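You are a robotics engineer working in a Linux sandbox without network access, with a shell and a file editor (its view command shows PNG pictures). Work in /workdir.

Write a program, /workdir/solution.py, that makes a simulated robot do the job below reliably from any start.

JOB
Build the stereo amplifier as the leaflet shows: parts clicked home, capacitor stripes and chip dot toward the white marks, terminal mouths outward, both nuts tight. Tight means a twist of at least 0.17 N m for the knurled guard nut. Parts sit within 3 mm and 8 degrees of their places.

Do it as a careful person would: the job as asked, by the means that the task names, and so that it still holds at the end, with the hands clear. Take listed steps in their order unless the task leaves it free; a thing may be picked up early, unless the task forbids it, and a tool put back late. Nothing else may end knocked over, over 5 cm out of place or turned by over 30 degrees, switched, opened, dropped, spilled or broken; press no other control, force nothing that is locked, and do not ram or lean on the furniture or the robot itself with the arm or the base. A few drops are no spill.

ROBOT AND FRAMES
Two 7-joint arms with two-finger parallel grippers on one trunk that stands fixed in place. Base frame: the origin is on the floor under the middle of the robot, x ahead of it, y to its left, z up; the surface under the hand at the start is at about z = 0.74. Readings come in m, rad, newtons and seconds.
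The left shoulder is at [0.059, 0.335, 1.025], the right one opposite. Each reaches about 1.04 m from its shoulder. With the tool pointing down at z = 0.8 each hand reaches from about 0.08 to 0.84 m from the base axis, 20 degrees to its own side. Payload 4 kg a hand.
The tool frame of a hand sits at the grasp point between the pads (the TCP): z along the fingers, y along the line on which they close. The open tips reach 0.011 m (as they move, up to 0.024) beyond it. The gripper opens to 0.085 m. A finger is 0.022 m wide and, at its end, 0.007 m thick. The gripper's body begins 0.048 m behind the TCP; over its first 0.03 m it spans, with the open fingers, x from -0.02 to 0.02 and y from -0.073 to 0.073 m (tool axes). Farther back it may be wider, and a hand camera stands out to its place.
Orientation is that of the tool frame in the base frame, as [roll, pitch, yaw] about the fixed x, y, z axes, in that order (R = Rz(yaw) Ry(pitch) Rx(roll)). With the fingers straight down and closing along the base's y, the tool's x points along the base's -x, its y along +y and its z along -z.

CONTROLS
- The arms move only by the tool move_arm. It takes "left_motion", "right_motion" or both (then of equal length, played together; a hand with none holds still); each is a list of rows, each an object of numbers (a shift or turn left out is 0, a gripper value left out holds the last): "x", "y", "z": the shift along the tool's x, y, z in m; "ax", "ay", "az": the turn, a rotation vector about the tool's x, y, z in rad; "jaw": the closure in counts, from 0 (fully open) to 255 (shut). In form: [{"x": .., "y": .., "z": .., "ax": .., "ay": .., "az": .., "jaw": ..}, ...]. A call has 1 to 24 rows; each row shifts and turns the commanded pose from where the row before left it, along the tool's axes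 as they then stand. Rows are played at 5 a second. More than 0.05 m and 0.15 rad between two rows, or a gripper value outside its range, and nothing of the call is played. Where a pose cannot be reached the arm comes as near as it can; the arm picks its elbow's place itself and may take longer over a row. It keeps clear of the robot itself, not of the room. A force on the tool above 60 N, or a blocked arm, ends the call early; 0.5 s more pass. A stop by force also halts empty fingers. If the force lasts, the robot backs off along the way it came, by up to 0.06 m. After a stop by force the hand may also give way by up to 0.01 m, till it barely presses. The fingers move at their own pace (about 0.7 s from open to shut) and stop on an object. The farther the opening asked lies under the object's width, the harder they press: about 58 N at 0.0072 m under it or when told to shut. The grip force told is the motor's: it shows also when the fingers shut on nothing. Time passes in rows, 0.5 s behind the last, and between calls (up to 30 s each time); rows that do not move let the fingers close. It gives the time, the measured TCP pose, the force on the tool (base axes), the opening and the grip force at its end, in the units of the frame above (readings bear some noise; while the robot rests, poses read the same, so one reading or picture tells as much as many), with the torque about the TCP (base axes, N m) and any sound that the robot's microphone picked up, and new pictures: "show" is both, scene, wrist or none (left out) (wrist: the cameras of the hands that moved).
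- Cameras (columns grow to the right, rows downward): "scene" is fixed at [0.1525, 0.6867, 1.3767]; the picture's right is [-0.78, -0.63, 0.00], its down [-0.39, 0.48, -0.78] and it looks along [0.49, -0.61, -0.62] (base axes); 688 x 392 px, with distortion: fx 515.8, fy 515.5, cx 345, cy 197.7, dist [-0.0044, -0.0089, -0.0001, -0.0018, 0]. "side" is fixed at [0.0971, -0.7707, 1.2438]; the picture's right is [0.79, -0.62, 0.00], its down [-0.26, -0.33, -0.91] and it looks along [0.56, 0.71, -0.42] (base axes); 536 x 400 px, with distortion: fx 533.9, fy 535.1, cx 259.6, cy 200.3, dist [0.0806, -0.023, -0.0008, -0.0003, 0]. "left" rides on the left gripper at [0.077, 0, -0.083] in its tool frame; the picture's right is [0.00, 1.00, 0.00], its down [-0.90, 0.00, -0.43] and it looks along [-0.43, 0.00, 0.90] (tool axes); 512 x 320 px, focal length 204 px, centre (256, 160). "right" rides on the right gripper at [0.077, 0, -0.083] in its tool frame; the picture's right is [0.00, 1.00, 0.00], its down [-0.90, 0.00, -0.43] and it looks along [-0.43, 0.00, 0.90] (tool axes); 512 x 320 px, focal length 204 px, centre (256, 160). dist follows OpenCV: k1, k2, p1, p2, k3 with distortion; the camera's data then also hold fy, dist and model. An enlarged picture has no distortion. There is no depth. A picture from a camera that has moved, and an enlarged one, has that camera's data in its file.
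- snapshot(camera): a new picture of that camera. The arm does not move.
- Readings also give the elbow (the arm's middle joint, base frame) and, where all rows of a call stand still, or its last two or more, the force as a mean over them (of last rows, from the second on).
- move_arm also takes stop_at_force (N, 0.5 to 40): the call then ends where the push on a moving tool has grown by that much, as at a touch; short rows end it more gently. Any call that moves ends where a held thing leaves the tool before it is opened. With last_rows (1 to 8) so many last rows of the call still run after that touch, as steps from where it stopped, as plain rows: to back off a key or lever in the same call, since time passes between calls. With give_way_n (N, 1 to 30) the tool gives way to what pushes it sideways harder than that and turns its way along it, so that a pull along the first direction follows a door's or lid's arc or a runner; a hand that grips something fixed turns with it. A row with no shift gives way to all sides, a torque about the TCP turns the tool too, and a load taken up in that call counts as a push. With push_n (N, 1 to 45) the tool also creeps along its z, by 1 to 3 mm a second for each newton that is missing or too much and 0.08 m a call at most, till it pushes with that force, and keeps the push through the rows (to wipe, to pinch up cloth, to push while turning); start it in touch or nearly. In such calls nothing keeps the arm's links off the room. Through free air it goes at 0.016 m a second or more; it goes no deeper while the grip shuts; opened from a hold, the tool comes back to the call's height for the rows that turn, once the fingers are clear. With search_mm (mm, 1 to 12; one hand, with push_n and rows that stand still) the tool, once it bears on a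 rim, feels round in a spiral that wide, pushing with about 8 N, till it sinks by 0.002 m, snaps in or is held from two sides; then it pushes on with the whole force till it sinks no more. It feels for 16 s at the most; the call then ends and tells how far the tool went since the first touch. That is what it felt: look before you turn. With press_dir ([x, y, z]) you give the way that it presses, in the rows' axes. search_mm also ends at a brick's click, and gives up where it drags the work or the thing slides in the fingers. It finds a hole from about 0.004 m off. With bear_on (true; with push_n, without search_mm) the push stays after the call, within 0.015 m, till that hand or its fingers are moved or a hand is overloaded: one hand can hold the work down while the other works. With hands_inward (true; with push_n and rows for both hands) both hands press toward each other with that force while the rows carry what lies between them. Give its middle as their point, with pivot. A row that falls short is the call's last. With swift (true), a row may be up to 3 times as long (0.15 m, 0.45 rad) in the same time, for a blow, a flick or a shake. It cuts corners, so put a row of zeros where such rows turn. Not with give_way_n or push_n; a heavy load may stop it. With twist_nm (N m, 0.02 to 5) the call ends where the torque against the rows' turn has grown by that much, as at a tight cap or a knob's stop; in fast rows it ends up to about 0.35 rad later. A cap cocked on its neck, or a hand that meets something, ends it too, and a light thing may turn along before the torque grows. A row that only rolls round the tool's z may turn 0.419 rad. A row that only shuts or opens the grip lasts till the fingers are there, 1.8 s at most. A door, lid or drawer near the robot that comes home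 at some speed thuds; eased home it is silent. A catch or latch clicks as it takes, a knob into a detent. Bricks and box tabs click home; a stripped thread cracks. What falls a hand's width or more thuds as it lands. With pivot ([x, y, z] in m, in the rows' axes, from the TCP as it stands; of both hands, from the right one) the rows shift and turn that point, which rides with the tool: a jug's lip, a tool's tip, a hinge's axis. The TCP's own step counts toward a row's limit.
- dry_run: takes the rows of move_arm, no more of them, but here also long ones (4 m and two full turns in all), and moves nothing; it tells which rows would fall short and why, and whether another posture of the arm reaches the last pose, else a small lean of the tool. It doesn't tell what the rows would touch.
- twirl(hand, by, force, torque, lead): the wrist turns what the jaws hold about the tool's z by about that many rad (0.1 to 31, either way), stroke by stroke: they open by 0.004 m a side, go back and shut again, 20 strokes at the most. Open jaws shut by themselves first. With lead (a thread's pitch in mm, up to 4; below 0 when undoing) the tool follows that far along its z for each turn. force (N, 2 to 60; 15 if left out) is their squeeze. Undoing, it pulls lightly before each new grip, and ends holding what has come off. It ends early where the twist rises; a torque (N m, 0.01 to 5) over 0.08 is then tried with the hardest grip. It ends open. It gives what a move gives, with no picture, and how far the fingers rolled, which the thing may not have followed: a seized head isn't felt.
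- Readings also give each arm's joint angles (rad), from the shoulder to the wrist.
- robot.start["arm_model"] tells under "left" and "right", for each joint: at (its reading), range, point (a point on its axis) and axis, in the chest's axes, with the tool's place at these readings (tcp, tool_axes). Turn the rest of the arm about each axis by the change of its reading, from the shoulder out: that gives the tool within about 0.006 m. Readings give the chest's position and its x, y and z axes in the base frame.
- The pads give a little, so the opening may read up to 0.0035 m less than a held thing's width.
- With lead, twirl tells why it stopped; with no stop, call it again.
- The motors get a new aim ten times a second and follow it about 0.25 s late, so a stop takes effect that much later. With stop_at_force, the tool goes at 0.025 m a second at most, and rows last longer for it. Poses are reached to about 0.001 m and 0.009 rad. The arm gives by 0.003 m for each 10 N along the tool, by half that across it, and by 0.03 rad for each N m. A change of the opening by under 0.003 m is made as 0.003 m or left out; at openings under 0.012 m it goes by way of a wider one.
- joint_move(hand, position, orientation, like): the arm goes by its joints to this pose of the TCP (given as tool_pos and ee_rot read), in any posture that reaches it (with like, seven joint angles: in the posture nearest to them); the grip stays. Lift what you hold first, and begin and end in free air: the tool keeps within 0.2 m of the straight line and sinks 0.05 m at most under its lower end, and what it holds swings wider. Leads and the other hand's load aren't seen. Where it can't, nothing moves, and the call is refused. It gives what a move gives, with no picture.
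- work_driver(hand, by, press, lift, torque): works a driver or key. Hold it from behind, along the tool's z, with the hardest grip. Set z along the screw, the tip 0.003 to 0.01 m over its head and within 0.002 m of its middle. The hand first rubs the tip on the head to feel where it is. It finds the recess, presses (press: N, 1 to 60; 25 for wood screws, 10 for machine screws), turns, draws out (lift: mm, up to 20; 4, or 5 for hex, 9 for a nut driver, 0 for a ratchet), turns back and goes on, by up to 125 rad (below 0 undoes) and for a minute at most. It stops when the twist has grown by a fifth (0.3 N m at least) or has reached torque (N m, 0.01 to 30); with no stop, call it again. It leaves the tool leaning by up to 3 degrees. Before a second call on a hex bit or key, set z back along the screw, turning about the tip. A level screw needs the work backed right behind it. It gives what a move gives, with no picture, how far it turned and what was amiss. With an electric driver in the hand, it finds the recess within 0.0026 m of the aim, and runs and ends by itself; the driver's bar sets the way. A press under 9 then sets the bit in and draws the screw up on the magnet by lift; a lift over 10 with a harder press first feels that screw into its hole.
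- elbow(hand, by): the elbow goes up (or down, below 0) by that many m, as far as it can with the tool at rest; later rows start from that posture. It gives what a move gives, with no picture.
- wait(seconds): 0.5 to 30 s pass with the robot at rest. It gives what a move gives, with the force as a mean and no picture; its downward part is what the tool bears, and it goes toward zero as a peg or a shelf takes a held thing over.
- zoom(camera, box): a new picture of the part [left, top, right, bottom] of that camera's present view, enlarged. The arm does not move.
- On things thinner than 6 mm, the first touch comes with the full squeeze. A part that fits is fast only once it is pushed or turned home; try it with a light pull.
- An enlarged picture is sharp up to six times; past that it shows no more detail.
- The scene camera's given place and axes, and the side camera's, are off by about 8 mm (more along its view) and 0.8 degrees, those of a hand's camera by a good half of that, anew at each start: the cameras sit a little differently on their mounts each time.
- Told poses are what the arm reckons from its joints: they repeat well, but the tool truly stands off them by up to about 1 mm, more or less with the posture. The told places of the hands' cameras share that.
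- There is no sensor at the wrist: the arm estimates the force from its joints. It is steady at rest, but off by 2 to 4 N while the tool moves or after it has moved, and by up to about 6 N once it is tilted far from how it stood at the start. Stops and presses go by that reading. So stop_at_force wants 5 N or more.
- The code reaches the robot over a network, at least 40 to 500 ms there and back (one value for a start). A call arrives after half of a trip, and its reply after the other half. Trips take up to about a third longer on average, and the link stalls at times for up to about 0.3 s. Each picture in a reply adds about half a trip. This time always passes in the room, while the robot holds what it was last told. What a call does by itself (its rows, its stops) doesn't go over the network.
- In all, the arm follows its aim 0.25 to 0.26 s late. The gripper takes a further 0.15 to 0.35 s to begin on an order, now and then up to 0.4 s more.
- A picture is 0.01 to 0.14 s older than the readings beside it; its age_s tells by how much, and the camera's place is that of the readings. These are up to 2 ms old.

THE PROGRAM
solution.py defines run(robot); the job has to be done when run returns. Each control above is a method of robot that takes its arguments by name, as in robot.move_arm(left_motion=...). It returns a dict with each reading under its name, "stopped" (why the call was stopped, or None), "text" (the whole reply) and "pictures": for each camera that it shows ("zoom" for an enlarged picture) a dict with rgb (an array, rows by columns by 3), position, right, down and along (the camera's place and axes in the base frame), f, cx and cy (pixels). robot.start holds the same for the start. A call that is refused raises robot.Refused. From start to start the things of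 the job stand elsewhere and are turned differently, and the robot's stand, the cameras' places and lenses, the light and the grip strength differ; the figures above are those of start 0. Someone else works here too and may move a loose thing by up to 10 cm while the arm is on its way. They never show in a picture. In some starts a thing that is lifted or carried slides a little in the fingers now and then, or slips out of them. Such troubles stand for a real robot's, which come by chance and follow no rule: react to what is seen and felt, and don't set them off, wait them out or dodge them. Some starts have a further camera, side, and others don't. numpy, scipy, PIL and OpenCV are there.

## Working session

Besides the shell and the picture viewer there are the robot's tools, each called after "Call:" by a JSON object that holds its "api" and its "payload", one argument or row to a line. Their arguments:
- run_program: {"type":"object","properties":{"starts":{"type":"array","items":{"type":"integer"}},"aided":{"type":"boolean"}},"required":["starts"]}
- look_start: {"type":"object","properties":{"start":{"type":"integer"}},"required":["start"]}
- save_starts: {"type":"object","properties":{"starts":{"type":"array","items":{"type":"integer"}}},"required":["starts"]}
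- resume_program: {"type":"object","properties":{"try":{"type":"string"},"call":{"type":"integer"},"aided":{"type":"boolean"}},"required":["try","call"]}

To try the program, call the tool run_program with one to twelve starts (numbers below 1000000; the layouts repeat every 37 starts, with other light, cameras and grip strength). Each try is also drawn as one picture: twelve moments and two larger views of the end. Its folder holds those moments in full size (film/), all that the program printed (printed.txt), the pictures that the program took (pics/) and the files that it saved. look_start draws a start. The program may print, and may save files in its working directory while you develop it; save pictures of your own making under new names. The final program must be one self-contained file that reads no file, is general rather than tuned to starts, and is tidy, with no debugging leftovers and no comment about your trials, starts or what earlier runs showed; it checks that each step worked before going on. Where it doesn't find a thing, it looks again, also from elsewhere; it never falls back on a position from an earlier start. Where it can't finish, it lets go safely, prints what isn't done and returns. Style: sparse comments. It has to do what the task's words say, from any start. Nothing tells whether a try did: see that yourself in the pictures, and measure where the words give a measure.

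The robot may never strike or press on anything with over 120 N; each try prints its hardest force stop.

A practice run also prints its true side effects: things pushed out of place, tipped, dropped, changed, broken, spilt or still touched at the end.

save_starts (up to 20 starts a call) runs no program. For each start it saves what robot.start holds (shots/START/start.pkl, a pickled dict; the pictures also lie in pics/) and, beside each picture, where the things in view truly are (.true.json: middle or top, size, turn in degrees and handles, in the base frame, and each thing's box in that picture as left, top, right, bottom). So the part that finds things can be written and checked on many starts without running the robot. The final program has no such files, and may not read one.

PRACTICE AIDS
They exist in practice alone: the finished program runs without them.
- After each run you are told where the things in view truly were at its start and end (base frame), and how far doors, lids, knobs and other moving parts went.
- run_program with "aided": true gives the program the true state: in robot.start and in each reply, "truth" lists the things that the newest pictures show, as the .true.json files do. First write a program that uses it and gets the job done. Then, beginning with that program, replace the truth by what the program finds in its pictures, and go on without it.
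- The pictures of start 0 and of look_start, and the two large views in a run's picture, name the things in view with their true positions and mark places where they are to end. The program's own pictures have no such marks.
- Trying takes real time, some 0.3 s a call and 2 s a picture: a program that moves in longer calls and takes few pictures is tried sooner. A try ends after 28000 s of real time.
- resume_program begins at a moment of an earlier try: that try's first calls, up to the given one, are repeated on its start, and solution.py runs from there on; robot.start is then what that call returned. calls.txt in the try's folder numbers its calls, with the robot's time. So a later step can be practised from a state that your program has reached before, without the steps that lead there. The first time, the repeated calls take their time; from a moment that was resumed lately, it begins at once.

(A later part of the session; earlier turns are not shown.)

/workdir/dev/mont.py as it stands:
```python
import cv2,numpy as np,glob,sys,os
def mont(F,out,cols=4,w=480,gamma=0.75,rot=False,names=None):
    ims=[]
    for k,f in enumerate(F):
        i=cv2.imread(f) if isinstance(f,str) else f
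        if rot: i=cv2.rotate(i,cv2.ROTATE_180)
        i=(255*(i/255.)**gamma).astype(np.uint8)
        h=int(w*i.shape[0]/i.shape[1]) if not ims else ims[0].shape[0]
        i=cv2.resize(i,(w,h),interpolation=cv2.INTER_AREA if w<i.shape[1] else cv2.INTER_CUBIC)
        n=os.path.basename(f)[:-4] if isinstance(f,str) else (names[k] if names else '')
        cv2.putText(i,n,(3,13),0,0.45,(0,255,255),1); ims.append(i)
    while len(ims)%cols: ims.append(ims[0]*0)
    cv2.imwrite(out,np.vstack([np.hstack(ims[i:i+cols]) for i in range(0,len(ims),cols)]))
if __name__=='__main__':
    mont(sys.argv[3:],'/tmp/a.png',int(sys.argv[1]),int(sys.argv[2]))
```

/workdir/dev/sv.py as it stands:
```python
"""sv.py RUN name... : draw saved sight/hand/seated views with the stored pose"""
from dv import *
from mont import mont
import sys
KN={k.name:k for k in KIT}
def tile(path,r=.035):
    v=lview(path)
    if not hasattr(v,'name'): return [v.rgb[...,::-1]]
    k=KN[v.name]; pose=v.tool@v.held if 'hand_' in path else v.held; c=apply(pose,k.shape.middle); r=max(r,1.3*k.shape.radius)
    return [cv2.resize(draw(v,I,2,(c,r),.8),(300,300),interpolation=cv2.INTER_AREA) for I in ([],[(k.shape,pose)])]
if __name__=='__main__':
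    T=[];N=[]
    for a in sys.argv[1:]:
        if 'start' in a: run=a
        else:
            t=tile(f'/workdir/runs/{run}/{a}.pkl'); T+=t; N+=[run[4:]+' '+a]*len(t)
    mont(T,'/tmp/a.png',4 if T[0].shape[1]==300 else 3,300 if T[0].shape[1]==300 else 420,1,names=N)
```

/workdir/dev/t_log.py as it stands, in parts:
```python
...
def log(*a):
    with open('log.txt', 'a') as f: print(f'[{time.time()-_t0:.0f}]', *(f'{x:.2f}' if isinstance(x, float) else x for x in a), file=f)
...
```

View /tmp/a.png

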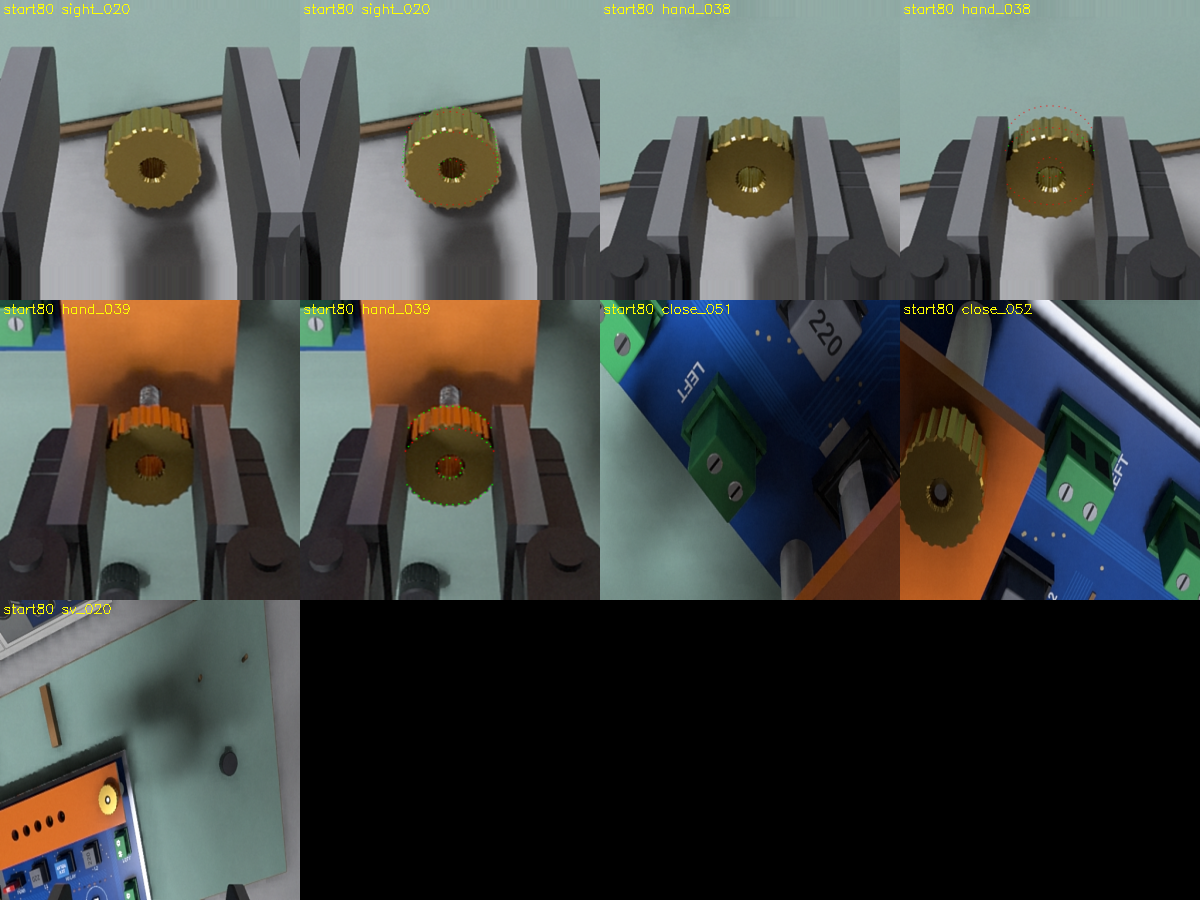

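```bash
cd /workdir; f=runs/027_start82/log.txt; a=$(grep -n "CKPT p1 " $f | cut -d: -f1); b=$(grep -n "CKPT p2 " $f | cut -d: -f1); sed -n "$a,${b}p" $f | grep -v " go \|went\|changed\|doubles\|feel\| sv \|search \|push [0-9]\|  down\|exam.*-[0-9.]* -[0-9.]*$" | cut -c1-170 | head -130
```

```text
[396] CKPT p1 time 406.20 cpu 34.93 MB 194
[396] == PLAN fuse left 50 -40 10.32 True [ 89.  378.  -17.6] [ 0.  85.   4.8]
[402] sight sight_003 0.82 47.19 [ 0.8 -0.4  0.1] [-0.6 -0.   0. ]
[405] down 1.86 [ 0.5  0.2 -1. ] [-3.1 -2.6  5.7]
[407] ground 0.88 [-3.  -2.5  5.8]
[409] grip 18.70 19.00 [-1.7 -2.4 -0.2] [ 0.   0.3 -0. ] 56.30
[412] hand hand_005 0.83 0.83 0 [-0.6  0.  -0.8] 0.31 18.70
[412] UNWIND left [-1.   1.1 -0.8  1.8 -0.5  0.2  1.8] 0.74
[418] unwound [-0.6  0.2 -0.8  1.7  0.1  1.3  1.4] 0.19 0.34
[427] hand hand_006 0.71 0.71 0 [-0.   0.1 -0. ] -0.02 18.70
[427] board 0.85 702 [0.  0.3 1.2] [-0.1 -0.1  0.1] 0.00
[440] touch [ 0.9 -0.4  6.2] rim 9.25 [-0.9  0.5  0.3]
[447] pushed False [ 0.8 -0.3  5.7]
[452] board 0.86 731 [0. 0. 1.] [-0.1 -0.1  0.1] 0.00
[452] seated seated_004 0.66 11.08 [ 1.7 -0.   6.2] [-4.3  1.4  2.7] True
[456] board 0.82 634 [0.3 0.1 0.7] [-0.3 -0.   0.1] 0.00
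[457] seated seated_005 0.85 32.85 [-0.5 -0.2  6.4] [-4.9 32.5  5.3] False
[457] TROUBLE Trouble the fuse sits askew [18.3 54.7 92. ]
[459] == PLAN fuse left -13 20 3.12 True [ 4.4 85.8 14.9] [ 0.  85.   4.8]
[462] sight sight_004 0.65 11.86 [-0.4  0.  -0. ] [ 0.4 -0.   0.5]
[465] down 4.45 [-0.3 -0.6 -0.3] [-0.6 -0.8  0.5]
[470] grip 19.00 19.00 [-0.4 -1.5  0.4] [ 0.2 -0.8  0.1] 64.40
[474] hand hand_007 0.58 0.64 25 [-5.9  0.   9.2] -11.75 19.00
[482] hand hand_008 0.51 0.68 5 [-0.1  0.2 -0. ] -7.04 19.00
[482] board 0.74 309 [ 0.6 -0.2  1.3] [-0. -0. -0.] 0.00
[492] touch [-0.4  1.1 -4.4] rim 9.25 [-3.  -0.1  2.4]
[500] pushed False [-1.9 -0.  -5.9]
[506] board 0.77 252 [ 0.6 -0.1  1.1] [-0.  0. -0.] 0.00
[506] seated seated_006 0.57 8.99 [ 1.3 -0.8  3.7] [ -3.2 -12.2   0.2] True
[506] UNWIND left [ 1.2  0.7  0.7  2.1  0.6 -0.1 -1.3] -0.45
[511] unwound [-0.6  0.2 -0.8  1.7  0.2  1.3  1.4] 0.19 0.35
[515] board 0.80 716 [0.7 0.2 0.8] [-0.2 -0.2  0. ] 0.00
[516] seated seated_007 0.73 25.52 [ 0.2 -0.4  6.5] [-11.4 -21.7   1. ] False
[516] TROUBLE Trouble the fuse sits askew [ 25.  109.2  93.7]
[519] == PLAN fuse right -16 10 3.08 True [-3.2 86.3 15.6] [ 0.  85.   4.8]
[528] sight sight_005 0.76 17.74 [0.9 0.3 0.1] [ 0.2 -0.1  0.8]
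[531] down 1.62 [-0.2 -0.9 -3.9] [ 1.1 -0.1  0. ]
[532] ground -1.75 [ 1.1 -0.1 -0. ]
[536] grip 19.00 19.00 [ 0.1 -0.1 -1.3] [ 0.6 -0.2 -0.5] 57.30
[540] hand hand_009 0.58 0.58 0 [-0.4 -0.6 -1.4] 0.77 19.00
[552] hand hand_010 0.67 0.67 0 [-0.2 -0.2 -0.2] 0.75 19.00
[552] board 0.76 428 [-0.4 -1.   0.9] [ 0.1 -0.1  0. ] 0.00
[565] touch [0.5 0.6 6.5] rim 9.25 [ 0.  -1.1  0.5]
[573] pushed False [0.2 0.3 6.5]
[582] board 0.84 411 [ 0.2 -0.8  0.7] [ 0.1 -0.1  0. ] 0.00
[582] seated seated_008 0.48 1.91 [-0.9  0.4  3.5] [-0.6 13.2  0.1] True
[585] board 0.84 560 [-0.3  0.3  0.7] [-0.3 -0.   0.2] 0.00
[586] seated seated_009 0.83 28.68 [-2.3 -2.3  4.6] [-20.   24.9   4. ] False
[586] TROUBLE Trouble the fuse sits askew [-9.6 51.5 92. ]
[588] == PLAN fuse left -25 10 4.01 True [ 1.4 85.9 13.2] [ 0.  85.   4.8]
[596] sight sight_006 0.76 21.63 [-1.  -0.1  0. ] [-0.3 -0.3 -0.8]
[600] down 2.03 [ 0.   0.1 -4.3] [-1.6 -1.6  1.4]
[601] ground -2.27 [-1.6 -1.6  1.3]
[603] grip 18.70 19.00 [-1.4 -0.9  3.2] [ 0.3  1.  -2. ] 54.30
[607] hand hand_011 0.57 0.70 8 [ 0.2  0.1 -0.2] 5.99 18.70
[613] hand hand_012 0.78 0.78 0 [0.2 0.4 0.2] -0.22 18.70
[613] board 0.78 461 [0.8 0.1 0.8] [-0.2  0.  -0. ] 0.00
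[626] touch [ 0.2 -0.2  4.9] rim 9.25 [ 0.2 -1.1  1.4]
[632] pushed False [ 0.3 -0.2  4.9]
[639] board 0.81 444 [0.7 0.1 0.8] [-0. -0. -0.] 0.00
[639] seated seated_010 0.77 27.39 [-0.3 -0.1  3.8] [-15.7   3.9  -1.3] True
[649] press left [ 0.3 -0.8  8.8]
[662]   extra [-3.7 -6.  52.8] 
[666] pressed False [ 0.5 -1.2  4.4]
[669] board 0.86 675 [0.4 0.1 0.3] [-0.2  0.1  0.1] 0.00
[669] seated seated_011 0.93 16.06 [1.3 1.1 5.7] [1.1 0.1 0.8] False
[673] board 0.82 585 [0.2 0.  0.5] [-0.3 -0.   0. ] 0.00
[674] seated seated_012 0.85 36.08 [0.1 0.5 4.3] [-0.3 -0.1  2. ] True
[674] == PLAN fuse left 20 20 2.32 True [ 0.  85.  14.3] [ 0.  85.   4.8]
[681] sight sight_007 0.74 18.17 [0.1 1.4 0.1] [ 0.  -0.   1.4]
[684] down 11.67 [-0.4 -0.7 -0.9] [0.3 0.5 1.7]
[689] grip 5.10 5.00 [-1.3  0.5  1.9] [-0.7 -0.1 -0.2] 69.40
[692] hand hand_013 0.46 0.83 7 [0.3 0.1 0.2] -9.68 5.10
[699] hand hand_014 0.30 0.66 19 [-6.1 -0.3  2.5] -0.03 5.10
[699] board 0.82 486 [-1.1  1.   0.9] [-0.2 -0.   0.5] 0.00
[714] touch [ 0.2 -0.9  3.3] rim 9.25 [1.3 0.  2.4]
[721] pushed False [-0.7 -1.9  0.5]
[724] board 0.81 443 [-1.2  1.1  0.9] [-0.1  0.   0.5] 0.00
[724] seated seated_013 0.60 8.50 [-0.1  0.2  6. ] [-0.5 -1.5  0.5] True
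[728] board 0.86 625 [-0.9  0.7  0.5] [-0.3 -0.1  0.5] 0.00
[728] seated seated_014 0.81 27.63 [0.6 2.9 4.2] [21.8 -8.7  2.8] False
[728] TROUBLE Trouble the fuse sits askew [29.8 66.8 92.5]
[730] == PLAN fuse left -9 20 2.53 True [-0.7 84.4 13.4] [ 0.  85.   4.8]
[733] sight sight_008 0.92 21.13 [-1.1  1.3 -0. ] [ 0.2  0.7 -1.3]
[736] down 4.89 [1.  0.1 0.4] [-1.1 -1.   1.1]
[739] grip 5.10 5.00 [-1.7  0.2  1.1] [-0.1  0.  -0.2] 70.00
[743] hand hand_015 0.29 0.60 24 [-6.1 -0.2  8.1] -0.07 5.10
[754] hand hand_016 0.74 0.74 0 [0.1 0.  0.1] -0.23 5.10
[754] board 0.77 522 [-0.9  1.6  1.9] [ 0.1 -0.4  0.5] 0.00
[762] touch [-0.1 -0.6 -3.8] rim 9.25 [-0.8 -0.3  2.4]
[767] pushed False [-0.6 -0.1 -4.7]
[771] board 0.80 436 [-1.2  1.4  1.2] [-0.  -0.   0.4] 0.00
[771] seated seated_015 0.73 17.31 [ 0.9 -0.6  6.2] [-2.8 -3.6  0.9] True
[778] press left [0.5 0.2 8.1]
[790]   extra [-4.2  3.1 52.9] 
[793] pressed False [ 2.2 -0.   7.7]
[798] board 0.81 761 [-0.8  1.3  1. ] [-0.1 -0.2  0.4] 0.00
[798] seated seated_016 0.84 32.27 [-0.5  2.3  3.3] [23.2  3.3  1.5] False
[801] board 0.83 643 [-1.2  0.4  0.6] [-0.3 -0.1  0.5] 0.00
[802] seated seated_017 0.81 18.91 [-0.   3.   3.8] [23.7  2.7  1.2] False
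[802] TROUBLE Trouble the fuse sits askew [17.5 54.4 92.6]
[804] == PLAN fuse left -14 10 2.89 True [ 0.4 84.3 13. ] [ 0.  85.   4.8]
[806] sight sight_009 0.74 13.70 [-0.8  1.4  0. ] [-0.1  1.3 -2.8]
[809] down 5.50 [-0.2  0.1  0.1] [-0.2 -0.2  1.9]
[813] grip 5.10 5.00 [0.1 0.2 2.3] [0.4 0.1 0.3] 69.80
[817] hand hand_017 0.09 0.70 16 [-2.6 -0.2  1.9] -8.21 5.10
[829] hand hand_018 0.70 0.70 0 [-0.  0. -0.] 0.06 5.10
[829] board 0.79 525 [-1.   1.4  0.8] [-0.   0.1  0.4] 0.00
[840] touch [ 0.4 -0.4  1.7] rim 9.25 [-0.2 -0.3  1.7]
[846] pushed False [ 0.4 -0.4  1.7]
[849] board 0.80 475 [-1.1  1.3  1.7] [-0.   0.   0.4] 0.00
[849] seated seated_018 0.44 -0.77 [-0.6 -0.5  6.1] [-0.4  2.6 -1.2] True
[852] board 0.86 621 [-1.   0.5  0.4] [-0.3 -0.1  0.5] 0.00
[853] seated seated_019 0.80 24.85 [1.2 2.  4.1] [20.  -9.1 -1.2] False
[853] TROUBLE Trouble the fuse sits askew [30.9 68.1 92.6]
[855] == PLAN fuse left -9 20 2.52 True [-0.2 83.9 13.4] [ 0.  85.   4.8]
[857] sight sight_010 0.89 19.85 [-0.8  1.2 -0. ] [ 0.3  0.8 -2. ]
[860] down 5.09 [ 0.1  0.1 -0.7] [-0.2 -1.1  1. ]
[864] grip 5.10 5.00 [-0.1 -1.3 -0.1] [-0.3  0.  -0.2] 70.20
[867] hand hand_019 0.27 0.68 31 [-2.8  0.3  4.4] -11.35 5.10
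[880] hand hand_020 0.72 0.73 31 [-5.9 -0.4  5. ] -0.06 5.10
[880] board 0.80 474 [-1.2  1.2  1.1] [-0.   0.   0.4] 0.00
[890] touch [-0.1  0.1 -4.8] rim 9.25 [ 1.2 -0.3  2. ]
[896] pushed False [-1.4 -0.7 -7.5]
[899] board 0.80 421 [-0.9  1.   1. ] [-0.2  0.   0.4] 0.00
[900] seated seated_020 0.64 11.09 [0.1 0.5 6. ] [-0.5 -0.2  0.1] True
[904] board 0.85 626 [-0.9  0.8  0.5] [-0.3 -0.1  0.5] 0.00
[904] seated seated_021 0.70 14.18 [-0.8  1.4  3.9] [17.6  8.8  1.4] True
[911] press left [ 1.3 -0.4  7.4]
[923]   extra [-1.2  1.7 52. ] 
```

```bash
cd /workdir; grep -n -B6 -A5 "above 60\|force on the tool was\|too high\|overload" runs/027_start109/log.txt | cut -c1-220 | head -40; grep -n "FOLLOW\|extra" runs/027_start*/log.txt | cut -c1-260
```

```text
runs/027_start110/log.txt:285:[552]   extra [-0.9  1.6  6.7] stops so far: 1
runs/027_start81/log.txt:258:[460]   extra [-4.7  1.6 53.3] 
runs/027_start81/log.txt:298:[559]   extra [ 3.1  2.1 51.1] 
runs/027_start82/log.txt:380:[662]   extra [-3.7 -6.  52.8] 
runs/027_start82/log.txt:447:[790]   extra [-4.2  3.1 52.9] 
runs/027_start82/log.txt:519:[923]   extra [-1.2  1.7 52. ] 
runs/027_start82/log.txt:774:[1345]   extra [-3.8  7.3 53.2] 
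runs/027_start82/log.txt:826:[1505]   extra [-2.5  1.4 51.8] 
```

```bash
cd /workdir/dev; python3 sv.py 027_start82 hand_006 seated_004 seated_005 sight_004 hand_007 hand_008 seated_012 seated_014
```

```text
(no output)
```

View /tmp/a.png

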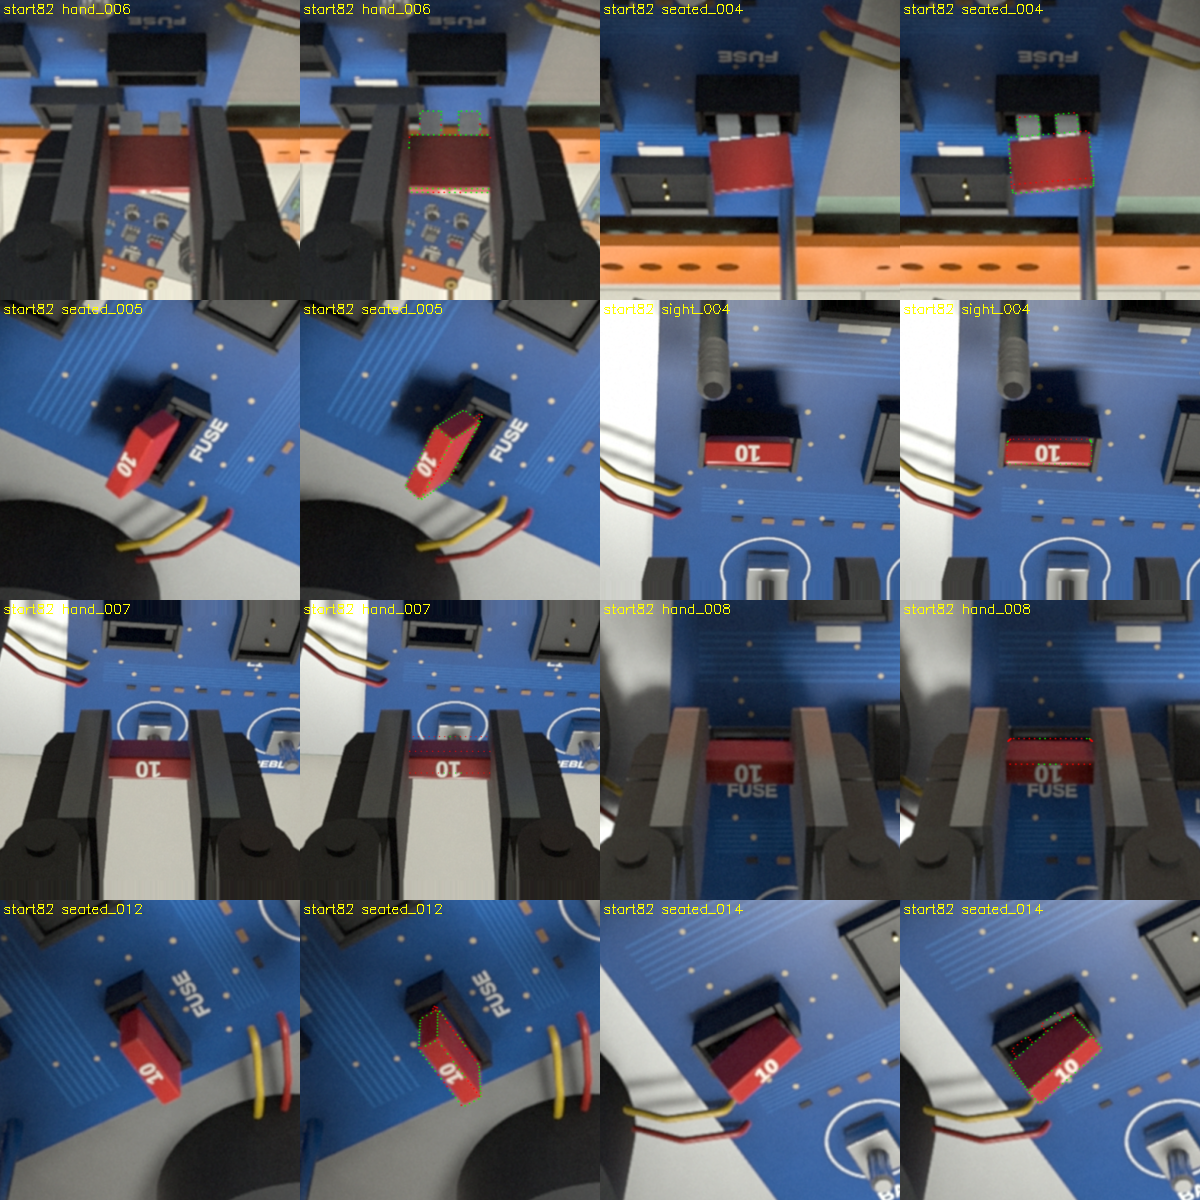

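```bash
cd /workdir; cat > dev/fuse.py <<'EOF'
import glob,re,sys
for f in sorted(sum([glob.glob(f'/workdir/runs/{r}_start*/log.txt') for r in sys.argv[1:]],[])):
    L=open(f).read().split('\n'); out=[]; on=False
    for l in L:
        l=l.split('] ',1)[-1].strip()
        if l.startswith('== PLAN'):
            on=l.startswith('== PLAN fuse') and 'True' in l
            if on: p=l.split(); out.append(f'\n    {p[3][0]}{p[5]}')
        if not on: continue
        v=lambda k=0:[float(x) for x in re.findall(r'-?[\d.]+',re.findall(r'\[([^\]]*)\]',l)[k])]
        if l.startswith('grip'): out.append('w'+l.split()[2][:2])
        if l.startswith('touch'): out.append('t%.1f'%v()[2])
        if l.startswith('searched'): out.append('S%.1f'%v()[2])
        if l.startswith('pushed'): out.append('p%.1f'%v()[2]+'!'*('True' in l))
        if l.startswith('seated'): out.append('(%.1f %.1f %.1f|%.0f %.0f %.0f)'%(*v(0),*v(1)))
        if l.startswith('press '): out.append('P%.1f'%v()[2])
        if l.startswith('push ') and 'snap' in l: out.append('@'+l.split()[1])
        if l.startswith('pressed'): out.append('OK' if 'True' in l else 'FAIL%.1f'%v()[2])
        if l.startswith('TROUBLE'): out.append('T:'+l.split('the fuse ')[-1][:10])
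    print(f.split('/')[3][:3]+f.split('/')[3][9:],' '.join(out).replace('\n    ','',1).replace('\n    ','\n      '))
EOF
python3 dev/fuse.py 020 021 022 023 027 | cut -c1-170 | grep -v "^      .*T:" | head -90
```

```text
0200 l-30 w19 t5.4 p5.4 (0.9 0.3 4.3|4 -1 3) P6.8 @20 OK
02013 l-50 w19 t5.6 p5.6 (-0.2 0.3 3.9|14 3 0) (0.2 0.1 4.9|14 -3 0) P7.6 @33 OK
02016 l-30 w19 t5.3 p5.2 (1.4 -0.6 4.5|14 -1 -2) P8.2 @33 OK
02033 r-50 w19 t5.4 p5.0 (-1.2 2.1 3.7|-2 14 -0) (0.4 0.3 5.0|-11 -2 -0) P7.4 @45 OK
02034 l50 w19 T:as they sh 
      r-40 w19 t4.9 p4.9 (0.9 0.2 4.4|-8 -5 -2) P6.8 @20 OK
02035 r-30 w19 t5.5 p5.6 (-0.1 -1.0 6.0|8 1 -3) P7.6 @33 OK
02036 l50 w19 T:as they sh 
      r-40 w19 t5.3 p4.9 (-0.7 0.8 5.5|-2 2 0) P6.9 @33 OK
02038 r-40 w19 t5.0 p5.1 (-1.0 -0.6 4.1|0 13 0) P5.2 @2 OK
02039 
02040 l-30 w19 t5.5 p4.7 (-0.9 -0.7 5.9|7 -2 -3) P6.4 @33 OK
0205 l-40 w19 t5.4 p5.5 (0.6 -0.1 6.2|-6 0 3) (0.5 -0.7 6.1|-19 0 -1) P8.0 @45 OK
0208 l-40 w19 t6.1 p6.3 (2.3 1.1 4.5|-6 -11 0) (-1.3 -0.7 5.9|-16 10 -3) P8.0 @33 OK
02139 r-40 w19 t4.7 p4.2 (0.8 0.6 4.5|14 -4 -1) P7.7 @20 OK
02141 l-50 w19 t5.7 p5.2 (1.4 -0.6 5.9|-3 5 0) (-0.5 -0.5 6.3|-2 33 3) T:sits askew 
      r-30 w19 t4.6 p4.6 (0.5 0.0 5.3|15 -3 -1) P7.1 @33 OK
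02142 l-40 w19 t5.3 p4.5 (1.0 -0.1 4.4|-11 0 0) P6.0 @33 OK
02143 r-50 w19 t4.6 p4.8 (1.3 0.4 4.7|-4 -4 -2) P6.2 @20 OK
02144 r-50 w19 T:as they sh 
      r-30 w19 t5.2 p4.5 (-0.8 -0.6 6.0|10 -3 -4) P7.4 FAIL3.5 (0.3 0.9 0.6|3 -0 -2) 
      l-10 w5. t0.1 p0.1 (0.1 1.1 3.6|12 -2 3) P6.7 FAIL5.3 (-1.4 -1.2 3.4|3 16 -2) 
      l10 w19 t7.1 S5.8 p5.7 (-2.0 1.0 6.3|-1 10 -3) (-0.3 0.5 4.5|-8 -11 -0) P5.9 @45 OK
02146 r-50 w19 t6.2 p5.3 (1.7 0.0 5.5|2 7 -1) P-3.1 FAIL-8.3 (-0.1 0.2 -0.1|-0 -1 0) (7.6 4.0 0.1|0 -0 10) T:isn't to b 
      l-30 w19 t5.8 p5.2 (-0.2 1.1 5.8|-7 -3 3) P6.8 @45 OK
02147 l-30 w19 t5.6 p5.5 (-0.4 0.6 5.8|-10 -2 4) P7.7 @45 OK
02148 r-30 w19 t5.9 p5.7 (0.8 0.7 5.1|17 -3 -2) P8.5 @45 OK
02149 l-30 w19 t4.9 p4.4 (0.7 -0.6 4.0|-3 -2 -4) P5.9 @20 OK
02151 l-30 w19 t6.3 p6.3 (0.6 -0.8 5.0|-19 -2 3) P8.2 @33 OK
02152 l-50 w19 t5.6 p5.4 (0.2 0.6 5.9|-5 0 2) (1.3 -0.5 5.2|-15 -2 -0) P7.6 @33 OK
02154 
02254 l-50 w19 t5.8 p5.0 (-0.3 -0.6 4.3|-14 0 -0) (0.3 -0.5 4.8|-14 -3 -0) P8.1 @33 OK
02255 l-40 w19 t5.6 p3.9 (0.3 0.0 4.0|3 -3 5) P4.7 @33 OK
02256 l-30 w19 t6.5 p5.3 (-0.2 0.7 5.4|-9 -2 3) P7.5 @33 OK
02257 l50 w19 t7.0 S1.2 p1.2 t2.3 p3.2 (-0.9 0.4 3.8|-11 3 2) P8.4 @33 OK
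02258 r-40 T:isn't wher 
      r-50 w19 t9.3 S3.1 p3.3 (0.5 0.1 3.5|0 -9 -1) P4.8 @33 OK
02259 r-30 w19 t2.3 p2.3 (-0.2 0.7 3.1|3 -1 3) P3.8 @33 OK
02260 r-30 w19 t4.0 p4.0 (-0.0 -1.2 3.7|-2 2 -2) P5.0 @33 OK
02261 r-30 w19 t5.4 p5.3 (-0.3 -0.3 5.7|11 -2 -6) P7.7 @33 OK
02262 l-30 w19 t5.3 p5.0 (0.9 0.4 4.7|-14 -2 3) P8.2 @33 OK
02263 l50 w19 T:as they sh 
      l-40 w19 t5.7 p5.3 (0.5 0.1 3.7|15 1 -1) (0.5 -0.5 6.3|16 1 0) P7.9 FAIL5.0 (-0.6 -1.0 -0.3|1 -1 0) (-0.3 -1.0 4.2|-0 18 1) 
      r20 w5. t-2.5 p-2.2 (0.0 0.5 6.0|0 -0 0) P9.4 FAIL4.2 (-0.8 0.5 5.3|0 2 3) 
      r-10 w5. t5.7 p5.6 (0.4 0.4 3.8|15 -3 -2) P8.8 @33 OK
02279 l-40 w19 t6.4 p4.1 (-0.2 0.5 4.0|4 -4 1) P5.1 @33 OK
02289 l-50 w19 t5.1 p3.7 (0.6 -0.6 4.3|-4 -5 -4) P5.8 @20 OK
023116 l-40 w19 t5.8 p4.4 (-0.1 0.8 4.0|3 -1 5) P5.7 @20 OK
02364 l-30 w19 t5.2 p5.1 (1.5 -0.2 4.1|-14 -1 2) P7.5 @33 OK
02365 r-30 w19 T:TROUBLE Ou T:TROUBLE Ou T:TROUBLE Ou T:TROUBLE Ou T:TROUBLE Ou T:TROUBLE Ou T:TROUBLE Ou T:TROUBLE Ou T:TROUBLE Ou T:TROUBLE Ou T:TROUBLE Ou T:TROUBLE Ou
02366 l-30 w19 t5.7 p5.4 (-1.0 0.4 5.8|-10 0 3) P8.2 @33 OK
02367 l-30 w19 t5.1 p2.8 (-1.4 -0.4 4.6|1 1 1) P4.0 @33 OK
02368 r-30 w19 t5.5 p5.0 (-0.6 -0.3 6.0|11 -1 -5) P7.6 @45 OK
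02369 r-30 w19 t5.1 p4.7 (-0.6 -0.3 5.9|9 1 -3) P7.4 @33 OK T:TROUBLE Go
02370 r-50 w19 t6.2 p6.2 (-0.1 0.6 3.9|15 2 1) (-0.2 1.0 6.1|18 -2 0) P8.3 @45 OK
02371 l50 w19 T:as they sh 
      l-50 w19 t2.7 p2.6 (0.6 0.4 3.4|0 -8 0) P3.2 @33 OK
02372 r-40 w19 t4.4 p3.7 (0.7 0.8 4.1|13 -4 -1) P6.8 @20 OK
02373 l50 w19 T:TROUBLE Go 
      r-40 w19 t5.2 p5.4 (-0.1 0.2 3.7|-14 -0 -1) (0.4 0.0 6.4|-18 -3 2) P8.8 FAIL3.7 (1.0 2.3 5.4|1 0 -1) (0.5 0.9 3.9|-0 1 -0) 
      r10 w5. t1.7 p1.7 (1.0 1.6 6.0|-1 -4 1) (-0.4 -0.4 4.7|-16 1 -2) P7.7 @33 OK
02399 l-30 w19 t5.5 p5.5 (0.0 -1.3 6.3|-8 1 8) (0.2 -0.6 5.3|-18 0 -0) P8.2 @33 OK
027102 r-30 w19 t5.1 p4.9 (1.4 0.3 3.9|14 -1 -2) P8.3 @33 OK
027109 r-30 w19 t6.6 p5.4 (-0.8 -0.3 5.8|10 -3 -4) P5.7 @20 OK
027110 l50 w19 t7.3 S3.6 p3.7 (0.8 0.7 3.7|-0 -13 -0) (-2.2 1.3 3.8|-3 -16 -4) P6.3 FAIL6.3 (-2.8 0.8 6.1|-6 7 -1) (0.1 0.2 5.5|-4 -22 -2) T:sits askew 
      r0 w19 t5.7 p5.7 (1.1 -0.8 5.8|2 -1 1) P6.1 @45 OK
027153 l-40 w19 t5.7 p5.6 (-0.1 0.2 4.2|-12 2 -0) (0.3 0.2 4.9|-13 -1 0) P7.4 @45 OK
02774 l-30 w19 t5.5 p5.3 (1.0 -0.3 4.8|-16 -2 4) P8.4 @33 OK
02775 r-30 w19 t6.2 p5.9 (1.2 0.3 4.2|16 3 -1) (-0.1 0.5 6.0|16 1 -0) P8.7 @33 OK
02776 r-40 w19 t4.2 p4.4 (1.1 0.5 4.5|15 -1 -1) P8.5 @33 OK
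02777 l-30 w19 t5.4 p5.3 (0.4 0.3 4.3|3 -4 4) P5.4 @20 OK
02778 l-50 w19 t5.2 p5.0 (-0.1 0.9 3.3|15 1 -0) (0.1 0.7 5.7|16 -0 0) P8.9 @33 OK
02780 r-50 w19 t2.2 p2.2!
02781 r-50 w19 t6.3 p5.5 (-0.3 0.6 5.6|-9 1 2) P6.1 FAIL4.7 (-0.2 0.1 3.8|-0 13 0) 
      r20 w5. t4.6 p3.8 (0.8 0.5 3.9|14 -3 2) P7.5 @20 OK
02782 l-40 w19 t6.2 p5.7 (1.7 -0.0 6.2|-4 1 3) (-0.5 -0.2 6.4|-5 32 5) T:sits askew 
      l10 w19 t4.9 p4.9 (-0.3 -0.1 3.8|-16 4 -1) P8.8 FAIL4.4 (1.3 1.1 5.7|1 0 1) (0.1 0.5 4.3|-0 -0 2) 
      l-20 w5. t7.5 S5.5 p5.5 (1.1 -1.5 5.6|-3 -4 -0) P9.0 FAIL4.0 (-0.7 -1.1 3.3|1 7 2) 
      r10 w5. t4.1 p4.0 (0.0 0.5 6.1|-0 -0 -2) P8.4 @33 OK
```

```bash
cd /workdir; cat > dev/q.py <<'EOF'
import glob,re,sys
for f in sorted(sum([glob.glob(f'/workdir/runs/{r}_start*/log.txt') for r in ('022','023','027')],[])):
    L=[l.split('] ',1)[-1].strip() for l in open(f)]; on=False
    for i,l in enumerate(L):
        if l.startswith('== PLAN'): on=l.startswith('== PLAN fuse')
        if on and l.startswith('press '):
            v=lambda l,k=0:[float(x) for x in re.findall(r'-?[\d.]+',re.findall(r'\[([^\]]*)\]',l)[k])]
            j=next(j for j in range(i,len(L)) if L[j].startswith('pressed')); P=[x for x in L[i:j] if x.startswith('push')]
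            z0=v(P[-1])[2]-v(L[j])[2]
            print(f.split('/')[3][9:],'P%.1f'%v(l)[2],' '.join('%s:%.1f(%.0f)%s'%(x.split()[1],v(x)[2]-z0,v(x,1)[2],'!'*('snap' in x)) for x in P), end=' ;  ' if i%2 else '\n')
EOF
python3 dev/q.py; grep -n "FUSE\|fuse\|85" src/b_shapes.py | head
```

```text
54 P8.1 20:6.3(14) 33:1.6(29)! 2:2.1(9)
55 P4.7 20:4.3(17) 33:0.3(30)! 2:0.7(8) ;  56 P7.5 20:3.6(14) 33:1.1(28)! 2:1.7(9) ;  57 P8.4 20:3.6(14) 33:0.9(29)! 2:1.9(9)
58 P4.8 20:4.6(17) 33:1.1(30)! 2:2.7(9) ;  59 P3.8 20:3.4(17) 33:1.4(31)! 2:1.9(10)
60 P5.0 20:4.5(16) 33:0.7(30)! 2:1.2(9)
61 P7.7 20:4.0(13) 33:1.0(28)! 2:1.8(10) ;  62 P8.2 20:5.4(15) 33:0.4(29)! 2:1.3(8) ;  63 P7.9 20:5.1(13) 33:4.6(30) 45:4.5(44) 2:5.0(2)
63 P9.4 20:6.0(13) 33:3.9(29) 45:4.1(43) 2:4.2(4)
63 P7.6 20:6.9(15) 33:6.7(31) 45:7.3(44) 2:6.8(4) ;  63 P8.8 20:6.0(13) 33:1.0(26)! 2:1.3(9) ;  79 P5.1 20:4.4(16) 33:0.4(30)! 2:0.9(8)
89 P5.8 20:1.6(14)! 2:1.9(5)
116 P5.7 20:1.7(15)! 2:2.0(5) ;  64 P7.5 20:5.7(16) 33:1.1(30)! 2:1.7(8) ;  66 P8.2 20:4.9(14) 33:1.5(28)! 2:2.1(11)
67 P4.0 20:3.7(17) 33:0.9(31)! 2:1.4(8)
68 P7.6 20:3.7(13) 33:3.4(30) 45:-0.2(40)! 2:0.3(15)
69 P7.4 20:2.8(13) 33:0.9(29)! 2:1.4(10)
70 P8.3 20:3.6(13) 33:3.4(30) 45:0.4(42)! 2:1.0(14) ;  71 P3.2 20:2.8(17) 33:0.1(31)! 2:0.5(11)
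72 P6.8 20:2.3(14)! 2:2.4(6)
73 P8.8 20:4.8(14) 33:2.7(31) 45:2.5(45) 2:3.7(19)
73 P7.7 20:5.5(15) 33:0.5(31)! 2:0.7(10)
99 P8.2 20:3.7(14) 33:0.8(29)! 2:1.2(8)
102 P8.3 20:4.6(13) 33:1.3(27)! 2:1.9(10) ;  109 P5.7 20:1.6(14)! 2:1.7(6)
110 P6.3 20:5.2(15) 33:5.0(31) 45:5.7(45) 2:6.3(4)
110 P6.1 20:3.9(15) 33:2.8(30) 45:-0.6(43)! 2:-0.1(15)
153 P7.4 20:4.2(16) 33:3.6(32) 45:0.4(44)! 2:1.0(13) ;  74 P8.4 20:2.6(12) 33:1.3(30)! 2:1.9(9)
75 P8.7 20:4.3(15) 33:1.2(31)! 2:2.0(8)
76 P8.5 20:4.9(15) 33:1.8(30)! 2:2.2(9)
77 P5.4 20:1.3(16)! 2:1.1(4)
78 P8.9 20:6.4(15) 33:1.2(30)! 2:1.5(10)
81 P6.1 20:4.7(15) 33:4.4(31) 45:4.3(45) 2:4.7(18) ;  81 P7.2 20:6.3(15) 33:5.7(30) 45:4.9(43) 2:6.7(17) ;  81 P7.5 20:1.3(14)! 2:1.0(5)
82 P8.8 20:5.9(14) 33:2.7(29) 45:2.6(44) 2:4.4(18) ;  82 P8.1 20:7.2(17) 33:7.1(33) 45:6.9(46) 2:7.7(16)
82 P7.4 20:6.4(16) 33:6.2(32) 45:5.7(44) 2:6.9(17)
82 P9.0 20:5.8(15) 33:4.0(31) 45:3.0(45) 2:4.0(17) ;  82 P7.9 20:6.9(17) 33:6.7(32) 45:6.5(45) 2:7.4(17) ;  82 P8.4 20:6.4(13) 33:0.5(26)! 2:1.0(8) ;  5:SHUT, WIDE = 0.0, 0.085
12:    return np.sqrt(0.05715 ** 2 - (opening / 2 - 0.006) ** 2) - 0.03285
23:        (-60, -1, -122, -38, 18, -80), (38, -1, -185, 88, 47, -142)]) * MM
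71:    (0, -89.4, 25.5, 19.7, 5.8), (-50, -89.4, 25.5, 19.7, 5.8), (0, 85, 10.5, 24.1, 10))
81:        shape.mark(oblong(2.2, 3.4, -30.2, 85.1 - 8.52 * k), 2, 0.6, "white")
82:    for (x, y), ring in zip(SHAFTS, (12.8, 12.8, 16.85)):
124:    shape.prism(circle(11), 7.9, 33.4, "dark", "glossy", traced="st").mark(circle(8.85), 2, 33.8, "glossy")
146:def fuse_shape():
185:    return bored(shape, 2.85, 0, 12.5)
280:FUSE = Kind("fuse", fuse_shape(), 2, (1.26, -0.1), [(0, 85, 0.75)], box_sides(5, 19, 6.3, 18.5)[:2]
```

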